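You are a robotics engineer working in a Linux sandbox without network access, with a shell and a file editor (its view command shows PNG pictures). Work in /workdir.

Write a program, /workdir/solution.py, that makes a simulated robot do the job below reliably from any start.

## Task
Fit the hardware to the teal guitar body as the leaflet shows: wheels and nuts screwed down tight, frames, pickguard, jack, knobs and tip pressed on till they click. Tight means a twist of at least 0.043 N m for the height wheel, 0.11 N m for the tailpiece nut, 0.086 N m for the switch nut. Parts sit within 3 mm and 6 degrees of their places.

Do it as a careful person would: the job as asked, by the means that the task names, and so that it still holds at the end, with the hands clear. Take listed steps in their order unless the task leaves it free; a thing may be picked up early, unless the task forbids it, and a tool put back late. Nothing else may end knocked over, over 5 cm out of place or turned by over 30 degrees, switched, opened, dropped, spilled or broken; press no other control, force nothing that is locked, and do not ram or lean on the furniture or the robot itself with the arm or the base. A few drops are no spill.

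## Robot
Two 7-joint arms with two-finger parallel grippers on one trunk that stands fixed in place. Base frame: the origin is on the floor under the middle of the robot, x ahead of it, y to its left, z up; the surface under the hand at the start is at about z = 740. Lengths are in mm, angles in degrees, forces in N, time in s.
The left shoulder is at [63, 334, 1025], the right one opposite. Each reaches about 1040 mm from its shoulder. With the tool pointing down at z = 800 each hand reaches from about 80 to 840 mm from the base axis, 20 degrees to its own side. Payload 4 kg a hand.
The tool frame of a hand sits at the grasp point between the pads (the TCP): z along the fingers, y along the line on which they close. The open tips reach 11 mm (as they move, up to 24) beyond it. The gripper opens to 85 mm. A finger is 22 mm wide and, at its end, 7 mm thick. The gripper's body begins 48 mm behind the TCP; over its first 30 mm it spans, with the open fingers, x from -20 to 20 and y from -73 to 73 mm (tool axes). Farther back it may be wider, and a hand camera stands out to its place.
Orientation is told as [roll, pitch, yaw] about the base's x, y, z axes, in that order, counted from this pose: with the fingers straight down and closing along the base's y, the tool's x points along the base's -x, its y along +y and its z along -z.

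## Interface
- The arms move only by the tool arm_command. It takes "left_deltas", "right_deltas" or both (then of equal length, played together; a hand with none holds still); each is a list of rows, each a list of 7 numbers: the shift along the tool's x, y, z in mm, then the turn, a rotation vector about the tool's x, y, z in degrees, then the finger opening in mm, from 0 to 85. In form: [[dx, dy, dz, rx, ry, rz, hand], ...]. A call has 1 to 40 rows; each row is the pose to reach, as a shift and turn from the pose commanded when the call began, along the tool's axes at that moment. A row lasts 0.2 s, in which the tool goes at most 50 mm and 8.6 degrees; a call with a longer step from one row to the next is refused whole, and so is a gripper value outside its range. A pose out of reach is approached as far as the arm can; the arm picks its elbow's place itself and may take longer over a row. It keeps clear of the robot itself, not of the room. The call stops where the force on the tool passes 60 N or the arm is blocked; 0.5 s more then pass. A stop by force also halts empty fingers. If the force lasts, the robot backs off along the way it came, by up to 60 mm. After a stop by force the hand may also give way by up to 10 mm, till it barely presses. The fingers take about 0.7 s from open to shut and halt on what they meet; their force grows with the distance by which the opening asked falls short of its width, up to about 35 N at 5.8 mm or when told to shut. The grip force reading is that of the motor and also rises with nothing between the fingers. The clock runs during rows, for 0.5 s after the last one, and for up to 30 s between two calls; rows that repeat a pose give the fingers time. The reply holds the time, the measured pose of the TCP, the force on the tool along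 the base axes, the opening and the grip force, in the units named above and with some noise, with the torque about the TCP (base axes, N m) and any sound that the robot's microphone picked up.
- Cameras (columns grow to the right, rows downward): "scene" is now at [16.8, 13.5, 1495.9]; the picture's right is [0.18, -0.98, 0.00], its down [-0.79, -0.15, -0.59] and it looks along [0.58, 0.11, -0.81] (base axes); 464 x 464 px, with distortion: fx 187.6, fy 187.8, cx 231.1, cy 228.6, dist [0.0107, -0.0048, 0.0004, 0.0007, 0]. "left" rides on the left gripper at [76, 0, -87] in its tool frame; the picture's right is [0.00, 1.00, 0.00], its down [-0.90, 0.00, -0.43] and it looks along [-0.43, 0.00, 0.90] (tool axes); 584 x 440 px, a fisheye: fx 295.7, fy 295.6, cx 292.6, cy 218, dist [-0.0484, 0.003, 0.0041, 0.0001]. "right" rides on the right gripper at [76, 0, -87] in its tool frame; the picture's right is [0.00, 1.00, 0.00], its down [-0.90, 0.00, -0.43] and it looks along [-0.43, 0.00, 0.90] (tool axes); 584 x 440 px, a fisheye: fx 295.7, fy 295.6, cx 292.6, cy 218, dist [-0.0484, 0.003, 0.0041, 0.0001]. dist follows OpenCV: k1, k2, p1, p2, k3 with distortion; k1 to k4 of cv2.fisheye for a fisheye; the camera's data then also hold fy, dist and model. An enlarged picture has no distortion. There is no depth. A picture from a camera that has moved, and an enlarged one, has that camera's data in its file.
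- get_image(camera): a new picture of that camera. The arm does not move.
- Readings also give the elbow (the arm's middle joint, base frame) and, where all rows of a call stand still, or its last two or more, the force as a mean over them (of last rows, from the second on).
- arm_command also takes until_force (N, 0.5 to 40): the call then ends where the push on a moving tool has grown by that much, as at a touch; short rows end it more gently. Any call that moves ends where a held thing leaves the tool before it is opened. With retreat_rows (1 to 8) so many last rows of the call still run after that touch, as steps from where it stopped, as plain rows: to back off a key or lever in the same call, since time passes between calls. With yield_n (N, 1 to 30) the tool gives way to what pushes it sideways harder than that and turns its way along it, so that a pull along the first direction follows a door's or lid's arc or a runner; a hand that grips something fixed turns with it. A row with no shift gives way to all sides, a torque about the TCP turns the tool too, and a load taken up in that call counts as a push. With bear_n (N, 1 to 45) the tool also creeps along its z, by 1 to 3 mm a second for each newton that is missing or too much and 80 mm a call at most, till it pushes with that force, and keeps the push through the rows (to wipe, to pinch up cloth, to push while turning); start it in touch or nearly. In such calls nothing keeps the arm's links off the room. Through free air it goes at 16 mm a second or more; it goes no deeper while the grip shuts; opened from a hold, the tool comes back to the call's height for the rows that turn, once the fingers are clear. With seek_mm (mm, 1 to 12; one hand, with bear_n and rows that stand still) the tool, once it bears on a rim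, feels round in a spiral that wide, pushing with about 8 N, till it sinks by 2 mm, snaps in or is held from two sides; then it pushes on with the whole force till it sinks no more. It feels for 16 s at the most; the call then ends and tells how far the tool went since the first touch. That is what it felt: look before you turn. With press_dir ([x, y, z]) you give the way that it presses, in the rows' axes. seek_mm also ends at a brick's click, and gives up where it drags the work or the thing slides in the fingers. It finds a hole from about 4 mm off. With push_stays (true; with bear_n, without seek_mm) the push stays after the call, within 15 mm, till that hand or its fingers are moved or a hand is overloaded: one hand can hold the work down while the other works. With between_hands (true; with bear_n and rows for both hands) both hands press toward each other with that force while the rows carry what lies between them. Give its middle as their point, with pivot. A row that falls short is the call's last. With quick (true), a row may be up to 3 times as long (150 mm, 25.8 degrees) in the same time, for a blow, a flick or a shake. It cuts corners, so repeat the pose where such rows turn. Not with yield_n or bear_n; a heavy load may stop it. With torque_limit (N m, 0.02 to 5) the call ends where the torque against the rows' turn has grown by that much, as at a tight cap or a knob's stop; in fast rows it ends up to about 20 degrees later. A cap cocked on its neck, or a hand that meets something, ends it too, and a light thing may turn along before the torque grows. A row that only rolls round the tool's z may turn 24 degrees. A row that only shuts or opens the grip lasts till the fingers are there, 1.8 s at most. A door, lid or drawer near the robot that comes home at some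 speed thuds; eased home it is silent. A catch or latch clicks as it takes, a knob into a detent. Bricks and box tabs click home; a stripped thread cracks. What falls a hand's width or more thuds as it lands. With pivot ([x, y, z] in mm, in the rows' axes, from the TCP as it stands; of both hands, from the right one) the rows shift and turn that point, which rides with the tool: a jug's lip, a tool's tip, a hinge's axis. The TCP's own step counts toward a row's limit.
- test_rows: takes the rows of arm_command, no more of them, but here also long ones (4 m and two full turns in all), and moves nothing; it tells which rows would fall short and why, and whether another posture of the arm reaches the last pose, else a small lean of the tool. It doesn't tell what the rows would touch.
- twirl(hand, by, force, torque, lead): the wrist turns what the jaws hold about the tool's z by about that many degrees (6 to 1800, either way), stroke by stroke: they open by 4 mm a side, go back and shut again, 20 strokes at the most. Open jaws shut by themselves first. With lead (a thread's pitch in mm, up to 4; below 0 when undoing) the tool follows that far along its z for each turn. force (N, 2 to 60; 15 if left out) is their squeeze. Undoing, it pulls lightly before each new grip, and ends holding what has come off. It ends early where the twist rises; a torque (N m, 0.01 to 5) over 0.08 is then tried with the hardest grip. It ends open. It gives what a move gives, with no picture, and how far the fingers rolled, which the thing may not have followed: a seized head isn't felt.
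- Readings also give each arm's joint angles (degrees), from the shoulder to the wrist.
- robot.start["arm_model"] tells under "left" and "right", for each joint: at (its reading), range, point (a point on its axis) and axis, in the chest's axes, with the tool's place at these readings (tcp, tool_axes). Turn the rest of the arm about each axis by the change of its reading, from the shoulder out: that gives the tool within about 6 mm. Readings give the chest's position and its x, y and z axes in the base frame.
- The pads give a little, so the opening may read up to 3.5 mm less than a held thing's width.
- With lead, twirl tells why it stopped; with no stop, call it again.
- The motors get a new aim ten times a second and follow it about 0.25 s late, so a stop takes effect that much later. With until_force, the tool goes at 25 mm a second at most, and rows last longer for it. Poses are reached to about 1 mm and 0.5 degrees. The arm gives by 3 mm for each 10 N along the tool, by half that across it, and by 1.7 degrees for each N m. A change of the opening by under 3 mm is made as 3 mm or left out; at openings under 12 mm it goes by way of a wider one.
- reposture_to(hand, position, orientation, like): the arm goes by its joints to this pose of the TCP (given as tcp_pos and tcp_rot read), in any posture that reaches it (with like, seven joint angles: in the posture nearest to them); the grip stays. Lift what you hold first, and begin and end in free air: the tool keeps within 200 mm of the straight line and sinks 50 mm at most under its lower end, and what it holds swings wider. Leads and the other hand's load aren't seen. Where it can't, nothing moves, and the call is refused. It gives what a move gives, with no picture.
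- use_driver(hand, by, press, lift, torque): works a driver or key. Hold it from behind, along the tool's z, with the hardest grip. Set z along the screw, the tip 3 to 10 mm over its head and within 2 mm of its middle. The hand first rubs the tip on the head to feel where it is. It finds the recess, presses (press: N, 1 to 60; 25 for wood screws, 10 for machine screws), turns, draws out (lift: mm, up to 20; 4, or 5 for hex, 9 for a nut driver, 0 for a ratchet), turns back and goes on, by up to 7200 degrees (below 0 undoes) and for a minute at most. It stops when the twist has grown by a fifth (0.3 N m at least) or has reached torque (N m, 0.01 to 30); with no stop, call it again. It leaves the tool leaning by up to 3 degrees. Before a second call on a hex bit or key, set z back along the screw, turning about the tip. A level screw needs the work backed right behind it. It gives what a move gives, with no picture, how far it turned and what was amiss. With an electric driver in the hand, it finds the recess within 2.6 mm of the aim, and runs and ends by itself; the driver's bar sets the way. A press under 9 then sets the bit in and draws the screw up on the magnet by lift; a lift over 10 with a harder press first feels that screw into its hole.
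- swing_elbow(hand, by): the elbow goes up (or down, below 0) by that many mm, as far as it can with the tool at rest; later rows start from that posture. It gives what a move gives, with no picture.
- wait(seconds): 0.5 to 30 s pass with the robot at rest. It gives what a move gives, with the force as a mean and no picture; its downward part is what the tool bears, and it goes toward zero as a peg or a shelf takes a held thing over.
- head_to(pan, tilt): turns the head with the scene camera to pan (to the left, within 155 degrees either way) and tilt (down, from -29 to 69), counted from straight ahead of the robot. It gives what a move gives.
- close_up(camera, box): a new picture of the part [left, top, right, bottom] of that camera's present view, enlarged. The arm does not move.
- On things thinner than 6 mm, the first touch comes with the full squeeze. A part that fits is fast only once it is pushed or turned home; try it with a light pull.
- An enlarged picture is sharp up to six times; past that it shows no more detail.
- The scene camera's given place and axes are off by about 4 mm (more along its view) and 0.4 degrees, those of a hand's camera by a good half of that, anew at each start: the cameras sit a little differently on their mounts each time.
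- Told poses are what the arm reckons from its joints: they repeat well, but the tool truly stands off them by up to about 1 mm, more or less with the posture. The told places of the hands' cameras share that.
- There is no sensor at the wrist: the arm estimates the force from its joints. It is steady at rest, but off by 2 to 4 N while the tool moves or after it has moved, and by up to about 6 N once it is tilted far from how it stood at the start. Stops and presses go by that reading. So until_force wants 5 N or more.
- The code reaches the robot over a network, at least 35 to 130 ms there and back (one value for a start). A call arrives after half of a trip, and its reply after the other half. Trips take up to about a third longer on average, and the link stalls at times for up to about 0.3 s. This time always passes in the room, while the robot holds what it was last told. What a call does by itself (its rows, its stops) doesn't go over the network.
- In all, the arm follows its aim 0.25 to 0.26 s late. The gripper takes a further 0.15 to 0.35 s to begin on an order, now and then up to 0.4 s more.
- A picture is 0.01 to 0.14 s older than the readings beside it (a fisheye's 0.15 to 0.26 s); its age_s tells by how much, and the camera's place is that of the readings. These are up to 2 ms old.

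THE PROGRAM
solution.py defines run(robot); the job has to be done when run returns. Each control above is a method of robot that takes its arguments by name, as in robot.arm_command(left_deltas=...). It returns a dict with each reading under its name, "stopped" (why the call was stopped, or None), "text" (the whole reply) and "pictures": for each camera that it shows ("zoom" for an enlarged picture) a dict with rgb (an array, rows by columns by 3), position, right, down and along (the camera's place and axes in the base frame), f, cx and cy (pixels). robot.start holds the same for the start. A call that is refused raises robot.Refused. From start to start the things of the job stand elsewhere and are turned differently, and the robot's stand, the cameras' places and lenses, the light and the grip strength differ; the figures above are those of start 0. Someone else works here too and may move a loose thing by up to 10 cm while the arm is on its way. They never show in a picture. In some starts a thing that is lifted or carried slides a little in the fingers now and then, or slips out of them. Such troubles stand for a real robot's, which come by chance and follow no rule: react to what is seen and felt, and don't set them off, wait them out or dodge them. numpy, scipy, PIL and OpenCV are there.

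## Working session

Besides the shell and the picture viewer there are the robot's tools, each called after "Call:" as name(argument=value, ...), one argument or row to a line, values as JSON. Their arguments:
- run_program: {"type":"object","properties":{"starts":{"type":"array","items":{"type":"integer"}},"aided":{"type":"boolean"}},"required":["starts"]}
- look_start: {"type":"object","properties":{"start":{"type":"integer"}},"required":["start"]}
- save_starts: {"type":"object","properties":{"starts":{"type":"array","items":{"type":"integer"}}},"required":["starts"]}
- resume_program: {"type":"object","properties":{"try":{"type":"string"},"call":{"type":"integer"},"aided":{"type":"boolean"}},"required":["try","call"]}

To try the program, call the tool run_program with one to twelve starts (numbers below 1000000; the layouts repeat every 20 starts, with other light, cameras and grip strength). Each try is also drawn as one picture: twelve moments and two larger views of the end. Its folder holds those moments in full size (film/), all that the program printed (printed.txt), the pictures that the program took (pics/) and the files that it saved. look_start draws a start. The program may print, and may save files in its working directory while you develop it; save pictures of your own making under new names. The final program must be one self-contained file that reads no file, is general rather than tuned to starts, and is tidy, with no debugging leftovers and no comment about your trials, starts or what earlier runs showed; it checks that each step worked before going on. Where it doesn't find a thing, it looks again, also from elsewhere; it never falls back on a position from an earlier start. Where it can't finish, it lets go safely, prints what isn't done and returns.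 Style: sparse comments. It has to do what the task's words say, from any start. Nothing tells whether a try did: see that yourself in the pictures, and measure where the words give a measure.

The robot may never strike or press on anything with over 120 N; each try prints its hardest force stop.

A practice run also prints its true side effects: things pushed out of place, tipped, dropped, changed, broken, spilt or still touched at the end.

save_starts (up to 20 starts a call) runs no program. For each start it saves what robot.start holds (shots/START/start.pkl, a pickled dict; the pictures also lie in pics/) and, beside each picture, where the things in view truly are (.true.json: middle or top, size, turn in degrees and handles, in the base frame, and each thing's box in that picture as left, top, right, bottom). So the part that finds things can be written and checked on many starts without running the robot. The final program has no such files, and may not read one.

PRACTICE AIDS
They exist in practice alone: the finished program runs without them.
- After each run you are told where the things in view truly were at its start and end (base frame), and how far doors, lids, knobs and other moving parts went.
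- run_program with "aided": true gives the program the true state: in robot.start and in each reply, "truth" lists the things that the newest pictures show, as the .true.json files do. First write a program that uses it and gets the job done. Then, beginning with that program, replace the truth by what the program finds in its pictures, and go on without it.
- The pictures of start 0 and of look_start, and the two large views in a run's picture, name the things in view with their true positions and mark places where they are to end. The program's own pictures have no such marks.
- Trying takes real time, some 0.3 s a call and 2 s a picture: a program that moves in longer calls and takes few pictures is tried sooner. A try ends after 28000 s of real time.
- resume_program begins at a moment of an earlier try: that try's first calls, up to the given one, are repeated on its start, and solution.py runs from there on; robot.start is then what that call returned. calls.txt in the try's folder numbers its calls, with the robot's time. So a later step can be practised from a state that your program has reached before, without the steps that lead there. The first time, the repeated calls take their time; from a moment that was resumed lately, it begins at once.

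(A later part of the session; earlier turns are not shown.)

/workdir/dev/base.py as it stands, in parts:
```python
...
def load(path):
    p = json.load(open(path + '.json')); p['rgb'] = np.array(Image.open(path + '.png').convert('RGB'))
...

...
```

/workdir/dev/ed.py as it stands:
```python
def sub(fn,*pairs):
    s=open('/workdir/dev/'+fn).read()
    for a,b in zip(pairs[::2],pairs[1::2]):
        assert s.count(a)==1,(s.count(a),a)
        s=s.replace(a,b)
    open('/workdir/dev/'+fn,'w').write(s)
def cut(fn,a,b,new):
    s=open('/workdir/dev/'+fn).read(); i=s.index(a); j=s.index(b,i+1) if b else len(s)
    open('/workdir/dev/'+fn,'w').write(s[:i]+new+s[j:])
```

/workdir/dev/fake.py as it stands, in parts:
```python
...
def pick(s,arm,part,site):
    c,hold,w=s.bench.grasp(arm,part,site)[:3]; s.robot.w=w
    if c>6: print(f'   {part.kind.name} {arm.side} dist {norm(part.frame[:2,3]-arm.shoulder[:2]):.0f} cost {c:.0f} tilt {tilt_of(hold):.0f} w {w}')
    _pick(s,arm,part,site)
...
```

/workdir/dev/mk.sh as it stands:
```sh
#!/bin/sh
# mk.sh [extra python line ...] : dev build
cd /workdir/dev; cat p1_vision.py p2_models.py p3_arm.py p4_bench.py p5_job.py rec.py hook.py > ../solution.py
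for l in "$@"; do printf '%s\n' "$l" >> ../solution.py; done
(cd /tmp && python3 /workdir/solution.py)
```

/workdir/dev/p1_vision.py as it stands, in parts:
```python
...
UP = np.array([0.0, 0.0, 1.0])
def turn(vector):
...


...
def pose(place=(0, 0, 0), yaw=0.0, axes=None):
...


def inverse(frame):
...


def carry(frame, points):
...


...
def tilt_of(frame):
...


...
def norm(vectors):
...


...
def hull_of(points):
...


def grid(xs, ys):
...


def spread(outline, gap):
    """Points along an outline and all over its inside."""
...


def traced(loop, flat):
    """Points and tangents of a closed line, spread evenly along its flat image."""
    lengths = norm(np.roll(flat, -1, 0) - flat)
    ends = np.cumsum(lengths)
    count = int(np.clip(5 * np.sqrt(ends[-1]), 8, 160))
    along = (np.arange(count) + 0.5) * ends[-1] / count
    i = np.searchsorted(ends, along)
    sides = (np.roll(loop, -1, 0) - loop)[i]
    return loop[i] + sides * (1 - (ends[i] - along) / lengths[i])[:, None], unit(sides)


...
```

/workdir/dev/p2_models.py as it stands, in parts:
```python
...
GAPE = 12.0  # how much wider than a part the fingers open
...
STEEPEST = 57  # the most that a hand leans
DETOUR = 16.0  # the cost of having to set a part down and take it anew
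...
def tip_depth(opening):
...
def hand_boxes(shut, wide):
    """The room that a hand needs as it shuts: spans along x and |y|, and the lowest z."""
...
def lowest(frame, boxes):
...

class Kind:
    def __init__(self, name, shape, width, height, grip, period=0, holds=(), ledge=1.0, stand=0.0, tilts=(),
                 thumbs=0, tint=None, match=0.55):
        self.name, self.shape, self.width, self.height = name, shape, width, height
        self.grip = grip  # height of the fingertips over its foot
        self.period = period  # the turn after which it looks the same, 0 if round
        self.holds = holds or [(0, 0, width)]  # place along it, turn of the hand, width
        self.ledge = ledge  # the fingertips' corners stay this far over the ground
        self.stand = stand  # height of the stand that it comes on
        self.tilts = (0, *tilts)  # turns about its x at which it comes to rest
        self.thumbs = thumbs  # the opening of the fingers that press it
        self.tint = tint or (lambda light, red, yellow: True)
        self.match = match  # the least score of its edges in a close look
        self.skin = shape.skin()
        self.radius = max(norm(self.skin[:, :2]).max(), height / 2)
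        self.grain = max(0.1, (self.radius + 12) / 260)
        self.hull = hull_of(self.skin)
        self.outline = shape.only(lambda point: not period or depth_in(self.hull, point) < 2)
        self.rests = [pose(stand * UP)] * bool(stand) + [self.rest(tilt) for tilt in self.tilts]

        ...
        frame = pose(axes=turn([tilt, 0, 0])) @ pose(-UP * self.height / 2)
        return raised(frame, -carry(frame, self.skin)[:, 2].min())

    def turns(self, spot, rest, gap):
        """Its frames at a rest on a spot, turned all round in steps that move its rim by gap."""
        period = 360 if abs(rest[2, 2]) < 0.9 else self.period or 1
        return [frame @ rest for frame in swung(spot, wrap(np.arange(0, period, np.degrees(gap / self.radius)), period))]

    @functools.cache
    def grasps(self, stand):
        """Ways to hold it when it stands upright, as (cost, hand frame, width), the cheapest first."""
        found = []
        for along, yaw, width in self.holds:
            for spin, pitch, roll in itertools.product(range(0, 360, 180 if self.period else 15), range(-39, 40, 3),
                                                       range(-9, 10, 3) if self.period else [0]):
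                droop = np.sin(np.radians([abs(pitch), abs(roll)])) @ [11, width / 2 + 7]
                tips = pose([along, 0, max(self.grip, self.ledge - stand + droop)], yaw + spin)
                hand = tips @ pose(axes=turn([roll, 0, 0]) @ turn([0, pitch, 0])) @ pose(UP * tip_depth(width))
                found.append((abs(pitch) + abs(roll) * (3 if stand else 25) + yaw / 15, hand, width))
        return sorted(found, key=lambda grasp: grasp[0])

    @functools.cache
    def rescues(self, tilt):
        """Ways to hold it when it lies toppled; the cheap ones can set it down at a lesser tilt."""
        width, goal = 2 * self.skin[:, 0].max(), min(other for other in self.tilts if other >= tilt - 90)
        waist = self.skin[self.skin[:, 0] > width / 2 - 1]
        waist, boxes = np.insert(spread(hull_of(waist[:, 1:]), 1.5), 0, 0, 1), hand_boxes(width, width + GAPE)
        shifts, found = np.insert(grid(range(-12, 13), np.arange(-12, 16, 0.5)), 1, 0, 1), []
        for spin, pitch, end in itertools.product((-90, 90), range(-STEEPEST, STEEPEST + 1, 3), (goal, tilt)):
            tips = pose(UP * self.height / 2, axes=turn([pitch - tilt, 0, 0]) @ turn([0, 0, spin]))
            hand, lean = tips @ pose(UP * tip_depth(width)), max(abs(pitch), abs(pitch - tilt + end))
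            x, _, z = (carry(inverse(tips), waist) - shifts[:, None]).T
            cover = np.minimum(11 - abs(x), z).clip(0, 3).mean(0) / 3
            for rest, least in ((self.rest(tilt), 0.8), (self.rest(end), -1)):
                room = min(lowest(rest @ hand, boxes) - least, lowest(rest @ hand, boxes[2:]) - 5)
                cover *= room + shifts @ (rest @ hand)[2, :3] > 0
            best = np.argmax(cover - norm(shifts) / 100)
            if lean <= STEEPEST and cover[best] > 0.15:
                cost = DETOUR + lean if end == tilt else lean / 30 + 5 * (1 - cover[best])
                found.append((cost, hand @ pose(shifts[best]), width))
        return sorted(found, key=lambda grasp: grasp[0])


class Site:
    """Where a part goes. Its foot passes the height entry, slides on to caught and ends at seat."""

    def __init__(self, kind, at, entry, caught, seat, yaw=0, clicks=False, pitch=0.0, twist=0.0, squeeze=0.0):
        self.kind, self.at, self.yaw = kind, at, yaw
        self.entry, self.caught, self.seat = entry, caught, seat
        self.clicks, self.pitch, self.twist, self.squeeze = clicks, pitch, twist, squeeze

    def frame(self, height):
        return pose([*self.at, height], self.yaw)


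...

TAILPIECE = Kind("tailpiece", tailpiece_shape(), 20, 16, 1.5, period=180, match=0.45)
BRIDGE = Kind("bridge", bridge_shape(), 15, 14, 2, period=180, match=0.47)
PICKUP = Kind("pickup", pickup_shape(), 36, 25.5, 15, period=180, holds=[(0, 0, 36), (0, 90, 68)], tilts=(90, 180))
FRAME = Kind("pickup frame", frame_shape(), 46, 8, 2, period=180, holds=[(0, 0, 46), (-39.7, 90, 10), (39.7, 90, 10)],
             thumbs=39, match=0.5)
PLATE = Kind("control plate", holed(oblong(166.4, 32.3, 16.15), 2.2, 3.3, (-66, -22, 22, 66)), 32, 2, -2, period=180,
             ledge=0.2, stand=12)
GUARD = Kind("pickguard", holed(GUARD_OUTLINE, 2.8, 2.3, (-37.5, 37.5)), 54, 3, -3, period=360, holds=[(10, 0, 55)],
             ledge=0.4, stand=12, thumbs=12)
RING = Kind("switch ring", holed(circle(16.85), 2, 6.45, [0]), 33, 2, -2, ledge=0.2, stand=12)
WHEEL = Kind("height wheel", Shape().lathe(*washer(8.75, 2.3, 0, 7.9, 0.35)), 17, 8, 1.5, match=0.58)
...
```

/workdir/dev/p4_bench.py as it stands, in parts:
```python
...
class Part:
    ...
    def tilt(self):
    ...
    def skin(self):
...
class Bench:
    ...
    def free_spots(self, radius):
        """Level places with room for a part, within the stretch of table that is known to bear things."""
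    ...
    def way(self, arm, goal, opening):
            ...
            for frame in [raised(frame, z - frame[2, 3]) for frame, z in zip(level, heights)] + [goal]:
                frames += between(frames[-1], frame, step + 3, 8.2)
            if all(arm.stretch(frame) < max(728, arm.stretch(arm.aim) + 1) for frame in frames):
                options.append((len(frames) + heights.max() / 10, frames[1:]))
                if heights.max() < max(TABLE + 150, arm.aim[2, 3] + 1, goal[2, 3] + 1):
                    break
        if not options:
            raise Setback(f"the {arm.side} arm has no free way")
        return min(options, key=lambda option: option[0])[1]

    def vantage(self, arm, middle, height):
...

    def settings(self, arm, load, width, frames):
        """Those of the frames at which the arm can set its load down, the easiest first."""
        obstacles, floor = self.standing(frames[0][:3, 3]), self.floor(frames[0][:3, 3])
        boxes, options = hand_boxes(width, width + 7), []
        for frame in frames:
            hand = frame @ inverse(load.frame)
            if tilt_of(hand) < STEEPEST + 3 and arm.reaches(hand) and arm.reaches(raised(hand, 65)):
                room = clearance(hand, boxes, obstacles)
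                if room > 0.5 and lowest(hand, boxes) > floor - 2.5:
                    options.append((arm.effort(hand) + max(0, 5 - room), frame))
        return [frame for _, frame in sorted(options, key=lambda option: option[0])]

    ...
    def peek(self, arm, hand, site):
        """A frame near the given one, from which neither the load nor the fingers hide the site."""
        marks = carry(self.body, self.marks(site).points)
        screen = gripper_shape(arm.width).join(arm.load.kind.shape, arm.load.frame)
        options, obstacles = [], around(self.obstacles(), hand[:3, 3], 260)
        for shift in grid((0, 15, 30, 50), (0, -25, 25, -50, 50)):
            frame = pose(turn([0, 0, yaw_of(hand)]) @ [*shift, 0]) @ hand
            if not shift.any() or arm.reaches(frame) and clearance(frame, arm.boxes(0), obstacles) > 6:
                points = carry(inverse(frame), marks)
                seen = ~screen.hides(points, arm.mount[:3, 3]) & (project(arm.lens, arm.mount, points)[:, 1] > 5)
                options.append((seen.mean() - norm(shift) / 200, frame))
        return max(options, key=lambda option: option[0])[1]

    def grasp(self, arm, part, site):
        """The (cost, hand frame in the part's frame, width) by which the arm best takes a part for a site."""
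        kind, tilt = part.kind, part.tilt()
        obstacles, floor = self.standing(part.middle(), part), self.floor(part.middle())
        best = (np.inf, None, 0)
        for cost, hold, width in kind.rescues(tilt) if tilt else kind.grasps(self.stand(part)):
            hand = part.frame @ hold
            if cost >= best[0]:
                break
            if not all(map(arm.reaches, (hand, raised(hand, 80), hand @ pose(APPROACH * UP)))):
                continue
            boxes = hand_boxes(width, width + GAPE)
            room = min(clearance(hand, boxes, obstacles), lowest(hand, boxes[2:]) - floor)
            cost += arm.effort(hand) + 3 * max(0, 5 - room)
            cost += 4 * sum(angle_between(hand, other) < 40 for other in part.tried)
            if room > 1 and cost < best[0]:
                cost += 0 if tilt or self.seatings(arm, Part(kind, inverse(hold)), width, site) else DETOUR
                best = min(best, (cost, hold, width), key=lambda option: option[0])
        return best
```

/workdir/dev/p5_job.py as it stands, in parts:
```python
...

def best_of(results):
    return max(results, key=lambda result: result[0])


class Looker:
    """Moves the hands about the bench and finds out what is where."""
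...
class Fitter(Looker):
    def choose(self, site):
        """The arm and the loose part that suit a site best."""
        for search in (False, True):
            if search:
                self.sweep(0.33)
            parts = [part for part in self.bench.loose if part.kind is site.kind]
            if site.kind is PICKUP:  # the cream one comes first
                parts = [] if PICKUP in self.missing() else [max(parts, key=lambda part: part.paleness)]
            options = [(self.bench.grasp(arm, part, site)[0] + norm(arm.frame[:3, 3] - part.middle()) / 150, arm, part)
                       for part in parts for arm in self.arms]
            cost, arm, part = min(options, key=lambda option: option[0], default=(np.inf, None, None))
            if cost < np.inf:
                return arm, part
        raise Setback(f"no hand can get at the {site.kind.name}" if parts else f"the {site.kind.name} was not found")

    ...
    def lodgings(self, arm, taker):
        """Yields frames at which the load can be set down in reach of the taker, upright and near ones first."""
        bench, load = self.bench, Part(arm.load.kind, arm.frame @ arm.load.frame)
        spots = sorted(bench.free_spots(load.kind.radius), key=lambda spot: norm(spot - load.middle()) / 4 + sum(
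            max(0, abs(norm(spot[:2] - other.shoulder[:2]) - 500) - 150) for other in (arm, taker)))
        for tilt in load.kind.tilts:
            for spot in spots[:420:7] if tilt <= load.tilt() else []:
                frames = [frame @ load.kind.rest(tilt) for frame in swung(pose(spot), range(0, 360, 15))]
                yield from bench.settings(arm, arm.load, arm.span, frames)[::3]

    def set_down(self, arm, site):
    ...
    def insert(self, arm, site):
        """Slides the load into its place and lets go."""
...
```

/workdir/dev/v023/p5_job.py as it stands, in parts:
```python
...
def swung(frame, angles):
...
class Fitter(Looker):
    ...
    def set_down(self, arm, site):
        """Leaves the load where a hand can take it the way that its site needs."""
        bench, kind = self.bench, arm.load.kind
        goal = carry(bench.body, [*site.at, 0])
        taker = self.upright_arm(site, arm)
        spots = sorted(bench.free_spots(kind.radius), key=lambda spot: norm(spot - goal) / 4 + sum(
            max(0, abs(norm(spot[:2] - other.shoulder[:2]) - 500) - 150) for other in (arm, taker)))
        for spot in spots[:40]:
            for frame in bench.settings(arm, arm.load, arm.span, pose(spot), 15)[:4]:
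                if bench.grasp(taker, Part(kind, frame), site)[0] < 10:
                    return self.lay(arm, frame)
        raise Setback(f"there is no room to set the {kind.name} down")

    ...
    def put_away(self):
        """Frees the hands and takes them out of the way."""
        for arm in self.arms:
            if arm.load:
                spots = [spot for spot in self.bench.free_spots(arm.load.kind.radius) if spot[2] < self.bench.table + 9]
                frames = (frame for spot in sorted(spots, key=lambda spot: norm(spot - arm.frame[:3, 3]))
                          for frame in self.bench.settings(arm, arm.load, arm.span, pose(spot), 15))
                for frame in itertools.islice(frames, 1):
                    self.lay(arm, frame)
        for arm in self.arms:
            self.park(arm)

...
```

```bash
cd /workdir/dev; cat > /tmp/e.py <<'E'
import sys; sys.path.insert(0,'/workdir/dev')
from ed import *
cut('p2_models.py',"    @functools.cache\n    def grasps","class Site:",'''    @functools.cache
    def grasps(self, stand):
        """Ways to hold it when it stands upright, as (cost, hand frame, width), the cheapest first."""
        return cheapest_first(pinches(self.holds, self.grip, self.ledge - stand, self.period and (3 if stand else 25)))

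    @functools.cache
    def rescues(self, tilt):
        """Ways to hold it when it lies toppled: the cheap ones can set it down at a lesser tilt, the others shift it."""
        rest, goal = self.rest(tilt), min(other for other in self.tilts if other >= tilt - 90)
        width, length, _ = np.ptp(carry(rest, self.skin), axis=0)
        found = [(cost, inverse(rest) @ hand, span)
                 for cost, hand, span in pinches([(0, 0, length, DETOUR + 3), (0, 90, width, DETOUR)], 2, 1, 3)]
        waist = self.skin[self.skin[:, 0] > width / 2 - 1]
        waist, boxes = np.insert(spread(hull_of(waist[:, 1:]), 1.5), 0, 0, 1), hand_boxes(width, width + GAPE)
        shifts = np.insert(grid(range(-12, 13), np.arange(-12, 16, 0.5)), 1, 0, 1)
        for spin, pitch in itertools.product((-90, 90), np.arange(tilt - goal - STEEPEST, STEEPEST + 1, 3)):
            tips = pose(UP * self.height / 2, axes=turn([pitch - tilt, 0, 0]) @ turn([0, 0, spin]))
            hand = tips @ pose(UP * tip_depth(width))
            x, _, z = (carry(inverse(tips), waist) - shifts[:, None]).T
            cover = np.minimum(11 - abs(x), z).clip(0, 3).mean(0) / 3
            for frame, least in ((rest @ hand, 0.8), (self.rest(goal) @ hand, -1)):
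                cover *= min(lowest(frame, boxes) - least, lowest(frame, boxes[2:]) - 5) + shifts @ frame[2, :3] > 0
            best = np.argmax(cover - norm(shifts) / 100)
            if cover[best] > 0.15:
                cost = max(pitch, tilt - goal - pitch) / 30 + 5 * (1 - cover[best])
                found += [(cost, pose(yaw=yaw) @ hand @ pose(shifts[best]), width)
                          for yaw in (range(0, 360, self.period or 30) if tilt == 180 else [0])]
        return cheapest_first(found)


''')
sub('p2_models.py',"class Kind:",'''def pinches(holds, grip, ledge, roll_cost):
    """Yields (cost, hand frame, width) for grips from above; a round thing, taken from any side, needs no roll."""
    spins, rolls = ((0, 180), range(-9, 10, 3)) if roll_cost else (range(0, 360, 15), [0])
    for (along, yaw, width, cost), spin, pitch, roll in itertools.product(holds, spins, range(-39, 40, 3), rolls):
        droop = np.sin(np.radians([abs(pitch), abs(roll)])) @ [11, width / 2 + 7]
        tips = pose([along, 0, max(grip, ledge + droop)], yaw + spin)
        hand = tips @ pose(axes=turn([roll, 0, 0]) @ turn([0, pitch, 0])) @ pose(UP * tip_depth(width))
        yield cost + abs(pitch) + abs(roll) * roll_cost, hand, width


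class Kind:''',
"holds or [(0, 0, width)]  # place along it, turn of the hand, width","holds or [(0, 0, width, 0)]  # place along it, turn of the hand, width, cost",
"""20, 16, 1.5, period=180, match=0.45)""","""20, 16, 1.5, period=180, match=0.45,
                 holds=[(0, 0, 20, 0), (-16, 0, 20, 10), (16, 0, 20, 10)])""",
"""15, 14, 2, period=180, match=0.47)""","""15, 14, 2, period=180, match=0.47,
              holds=[(0, 0, 15, 0), (-20, 0, 15, 10), (20, 0, 15, 10)])""",
"period=180, holds=[(0, 0, 36), (0, 90, 68)], tilts=(90, 180))","period=180, tilts=(90, 180),\n              holds=[(0, 0, 36, 0), (0, 90, 68, 6)])",
"""period=180, holds=[(0, 0, 46), (-39.7, 90, 10), (39.7, 90, 10)],
             thumbs=39, match=0.5)""","""period=180, thumbs=39, match=0.5,
             holds=[(0, 0, 46, 0), (-39.7, 90, 10, 6), (39.7, 90, 10, 6), (-25, 0, 46, 10), (25, 0, 46, 10)])""",
"""             ledge=0.2, stand=12)
GUARD""","""             ledge=-0.5, stand=12, holds=[(0, 0, 32, 0), (-44, 0, 32, 10), (44, 0, 32, 10)])
GUARD""",
"""period=360, holds=[(10, 0, 55)],
             ledge=0.4, stand=12, thumbs=12)""","""period=360,
             ledge=-0.5, stand=12, thumbs=12, holds=[(10, 0, 55, 0), (-20, 0, 51, 10), (32, 0, 55, 10)])""",
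"33, 2, -2, ledge=0.2,","33, 2, -2, ledge=-0.5,")
sub('p1_vision.py',"def traced(",'''def cheapest_first(options):
    return sorted(options, key=lambda option: option[0])


def best_of(results):
    return max(results, key=lambda result: result[0])


def traced(''')
sub('p5_job.py','''def best_of(results):
    return max(results, key=lambda result: result[0])


''','',"spots[:420:7] if","spots[::1 + len(spots) // 200] if",
"self.bench.settings(" if 0 else "yield from bench.settings(arm, arm.load, arm.span, frames)[::3]","yield from bench.settings(arm, arm.load, arm.span, frames, drop=load.kind.stand)[::3]",
"""            cost, arm, part = min(options, key=lambda option: option[0], default=(np.inf, None, None))
            if cost < np.inf:
                return arm, part
""","""            for cost, arm, part in cheapest_first(options):
                if cost < np.inf:
                    return arm, part
""")
sub('p4_bench.py',"def settings(self, arm, load, width, frames):","def settings(self, arm, load, width, frames, drop=0):","> floor - 2.5:","> floor - 2.5 - drop:",
"return min(options, key=lambda option: option[0])[1]","return cheapest_first(options)[0][1]",
"return min(options, key=lambda option: option[0])\n","return cheapest_first(options)[0]\n",
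"sorted(options, key=lambda option: option[0])]","cheapest_first(options)]",
"return max(options, key=lambda option: option[0])[1]","return best_of(options)[1]",
"best = min(best, (cost, hold, width), key=lambda option: option[0])","best = cheapest_first([best, (cost, hold, width)])[0]")
sub('fake.py',"tilt {tilt_of(hold):.0f} w {w}'","tilt {tilt_of(part.frame@hold):.0f} w {w:.0f} along {hold[0,3]:.0f}'","if c>6:","if c>9.5:")
E
python3 /tmp/e.py; ./mk.sh; (timeout 550 python3 fake.py 1 4 6 7 10 11 12 13 14 15 16 17 18 19 > /tmp/f1.txt 2>&1 &  timeout 550 python3 fake.py 100 102 103 104 105 106 107 108 > /tmp/f2.txt 2>&1; wait); grep -v strain /tmp/f1.txt | cut -c1-150; grep -v '^ ' /tmp/f2.txt
```

```text
Traceback (most recent call last):
  File "p5_job.py", line 442, in complete
    return self.fasten(self.resume(site) if self.bench.placed else self.deliver(site), site)
                                                                   ~~~~~~~~~~~~^^^^^^
  File "p5_job.py", line 400, in deliver
    self.set_down(arm, site)
    ~~~~~~~~~~~~~^^^^^^^^^^^
  File "p5_job.py", line 287, in set_down
    raise Setback(f"there is no room to set the {site.kind.name} down")
Setback: there is no room to set the pickguard down
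   pickup frame right dist 818 cost 30 tilt 24 w 46 along -9
   jack right dist 596 cost 16 tilt 0 w 16 along 0
     lay tilt 0 moved 151 z 740
1 20 sim 898 cpu 17
   height wheel left dist 659 cost 17 tilt 15 w 17 along -2
   bridge left dist 704 cost 27 tilt 12 w 15 along -25
   pickup frame right dist 768 cost 12 tilt 12 w 46 along -4
   jack right dist 693 cost 15 tilt 15 w 16 along 0
4 20 sim 899 cpu 18
   pickguard right dist 786 cost 59 tilt 17 w 55 along 15
6 8 sim 481 cpu 7
   pickup frame right dist 791 cost 37 tilt 15 w 10 along 40
     lay tilt 0 moved 219 z 740
   jack right dist 704 cost 15 tilt 15 w 16 along 5
7 20 sim 913 cpu 18
10 20 sim 896 cpu 19
   tailpiece nut left dist 751 cost 11 tilt 9 w 18 along -0
   pickup frame right dist 775 cost 12 tilt 12 w 46 along 4
   jack right dist 727 cost 22 tilt 6 w 16 along 2
     lay tilt 0 moved 338 z 740
11 20 sim 906 cpu 15
   pickup right dist 271 cost 12 tilt 12 w 36 along 5
   pickup frame right dist 731 cost 13 tilt 12 w 46 along 4
   jack right dist 613 cost 15 tilt 15 w 16 along -2
12 20 sim 892 cpu 16
   height wheel left dist 786 cost 15 tilt 15 w 17 along 3
13 20 sim 900 cpu 14
   tailpiece nut left dist 672 cost 15 tilt 12 w 18 along -2
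   pickup right dist 316 cost 16 tilt 9 w 68 along -0
14 20 sim 896 cpu 13
   bridge left dist 323 cost 10 tilt 9 w 15 along 4
   pickup frame right dist 781 cost 34 tilt 12 w 10 along 40
     lay tilt 0 moved 289 z 740
15 20 sim 911 cpu 12
   tailpiece nut left dist 742 cost 15 tilt 12 w 18 along 1
16 20 sim 900 cpu 11
17 20 sim 888 cpu 11
   pickup frame right dist 793 cost 15 tilt 15 w 46 along -6
18 20 sim 897 cpu 15
   jack right dist 611 cost 16 tilt 0 w 16 along 0
     lay tilt 0 moved 145 z 740
19 20 sim 895 cpu 17
Traceback (most recent call last):
Setback: the pickup cannot be held the way that its place needs
Traceback (most recent call last):
Setback: the tailpiece nut cannot be held the way that its place needs
Traceback (most recent call last):
Setback: the switch tip cannot be held the way that its place needs
Traceback (most recent call last):
AssertionError: 740.4825705584349
Traceback (most recent call last):
Setback: the tailpiece nut cannot be held the way that its place needs
Traceback (most recent call last):
Setback: the jack cannot be held the way that its place needs
Traceback (most recent call last):
Setback: the tailpiece nut cannot be held the way that its place needs
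Traceback (most recent call last):
Setback: the tailpiece nut cannot be held the way that its place needs
100 7 sim 619 cpu 19
102 4 sim 296 cpu 17
103 19 sim 1274 cpu 50
104 11 sim 755 cpu 14
105 4 sim 297 cpu 15
106 11 sim 757 cpu 25
107 4 sim 304 cpu 16
108 4 sim 305 cpu 14
```

```bash
cd /workdir/dev; grep -B14 -E '^(100|102|103|104|105|106) ' /tmp/f2.txt | cut -c1-100; grep -B12 Assertion /tmp/f2.txt | grep File
```

```text
Setback: the tailpiece nut cannot be held the way that its place needs
   strain 175.93581421940462 10.999999999999998
     lay tilt 0 moved 44 z 740
   tailpiece nut left dist 571 cost 16 tilt 33 w 18 along -0
     lay tilt 0 moved 43 z 740
     lay tilt 0 moved 119 z 740
   pickup right dist 403 cost 17 tilt 0 w 68 along 0
     lay tilt 180 moved 17 z 765
     lay tilt 180 moved 9 z 765
     lay tilt 180 moved 9 z 765
     lay tilt 180 moved 9 z 765
     lay tilt 180 moved 9 z 765
     lay tilt 180 moved 9 z 765
     lay tilt 180 moved 9 z 765
100 7 sim 619 cpu 19
     lay tilt 180 moved 26 z 753
     lay tilt 180 moved 29 z 753
     lay tilt 180 moved 29 z 753
     lay tilt 180 moved 29 z 753
     lay tilt 180 moved 29 z 753
     lay tilt 180 moved 29 z 753
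102 4 sim 296 cpu 17
--
     lay tilt 0 moved 67 z 740
   knob left dist 461 cost 16 tilt 0 w 19 along 0
     lay tilt 90 moved 30 z 749
     lay tilt 0 moved 60 z 740
   knob left dist 230 cost 32 tilt 12 w 18 along 5
     lay tilt 90 moved 123 z 749
   knob left dist 348 cost 13 tilt 33 w 19 along 0
     lay tilt 0 moved 161 z 740
     lay tilt 180 moved 30 z 757
     lay tilt 180 moved 27 z 757
     lay tilt 180 moved 27 z 757
     lay tilt 180 moved 27 z 757
     lay tilt 180 moved 27 z 757
     lay tilt 180 moved 27 z 757
103 19 sim 1274 cpu 50
--
     lay tilt 0 moved 41 z 740
     lay tilt 0 moved 111 z 740
   pickup right dist 485 cost 17 tilt 0 w 68 along 0
     lay tilt 90 moved 29 z 758
   pickup right dist 302 cost 34 tilt 9 w 68 along 0
     lay tilt 90 moved 242 z 758
   pickup right dist 475 cost 17 tilt 0 w 68 along 0
     lay tilt 90 moved 18 z 758
     lay tilt 0 moved 34 z 740
     lay tilt 0 moved 50 z 740
   pickup frame right dist 768 cost 12 tilt 12 w 46 along -4
   jack right dist 370 cost 19 tilt 3 w 25 along 0
     lay tilt 64 moved 98 z 746
     lay tilt 0 moved 73 z 740
104 11 sim 755 cpu 14
     lay tilt 180 moved 62 z 753
     lay tilt 180 moved 24 z 753
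     lay tilt 180 moved 28 z 753
     lay tilt 180 moved 28 z 753
     lay tilt 180 moved 28 z 753
     lay tilt 180 moved 28 z 753
105 4 sim 297 cpu 15
   height wheel left dist 735 cost 12 tilt 9 w 17 along -3
     lay tilt 0 moved 116 z 740
     lay tilt 0 moved 93 z 740
     lay tilt 0 moved 241 z 740
     lay tilt 0 moved 91 z 740
   pickguard right dist 787 cost 24 tilt 24 w 55 along 18
     lay tilt 180 moved 341 z 765
     lay tilt 180 moved 19 z 765
     lay tilt 180 moved 19 z 765
     lay tilt 180 moved 19 z 765
     lay tilt 180 moved 19 z 765
     lay tilt 180 moved 19 z 765
106 11 sim 757 cpu 25
  File "p5_job.py", line 401, in deliver
  File "p3_arm.py", line 85, in follow
  File "p3_arm.py", line 71, in send
  File "/workdir/dev/fake.py", line 16, in arm_command
```

```bash
cd /workdir/dev; cat > /tmp/e.py <<'E'
import sys; sys.path.insert(0,'/workdir/dev')
from ed import *
sub('p5_job.py',"""        for tilt in load.kind.tilts:
            for spot in spots[::1 + len(spots) // 200] if tilt <= load.tilt() else []:
                frames = [frame @ load.kind.rest(tilt) for frame in swung(pose(spot), range(0, 360, 15))]
                yield from bench.settings(arm, arm.load, arm.span, frames, drop=load.kind.stand)[::3]
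""","""        for tilt in kind.tilts[:kind.tilts.index(load.tilt()) + 1]:
            rest = min(swung(kind.rest(tilt), range(0, 360, kind.period or 15)),
                       key=lambda rest: tilt_of(rest @ inverse(arm.load.frame)))
            for spot in spots[::1 + len(spots) // 200]:
                frames = [frame @ rest for frame in swung(pose(spot), range(0, 360, 15))]
                yield from bench.settings(arm, arm.load, arm.span, frames, drop=kind.stand)[::2]
""","""        bench, load = self.bench, Part(arm.load.kind, arm.frame @ arm.load.frame)
        spots = sorted(bench.free_spots(load.kind.radius),""","""        bench, kind = self.bench, arm.load.kind
        load = Part(kind, arm.frame @ arm.load.frame)
        spots = sorted(bench.free_spots(kind.radius),""")
E
python3 /tmp/e.py; ./mk.sh "ONLY=[]"
```

```text
(no output)
```

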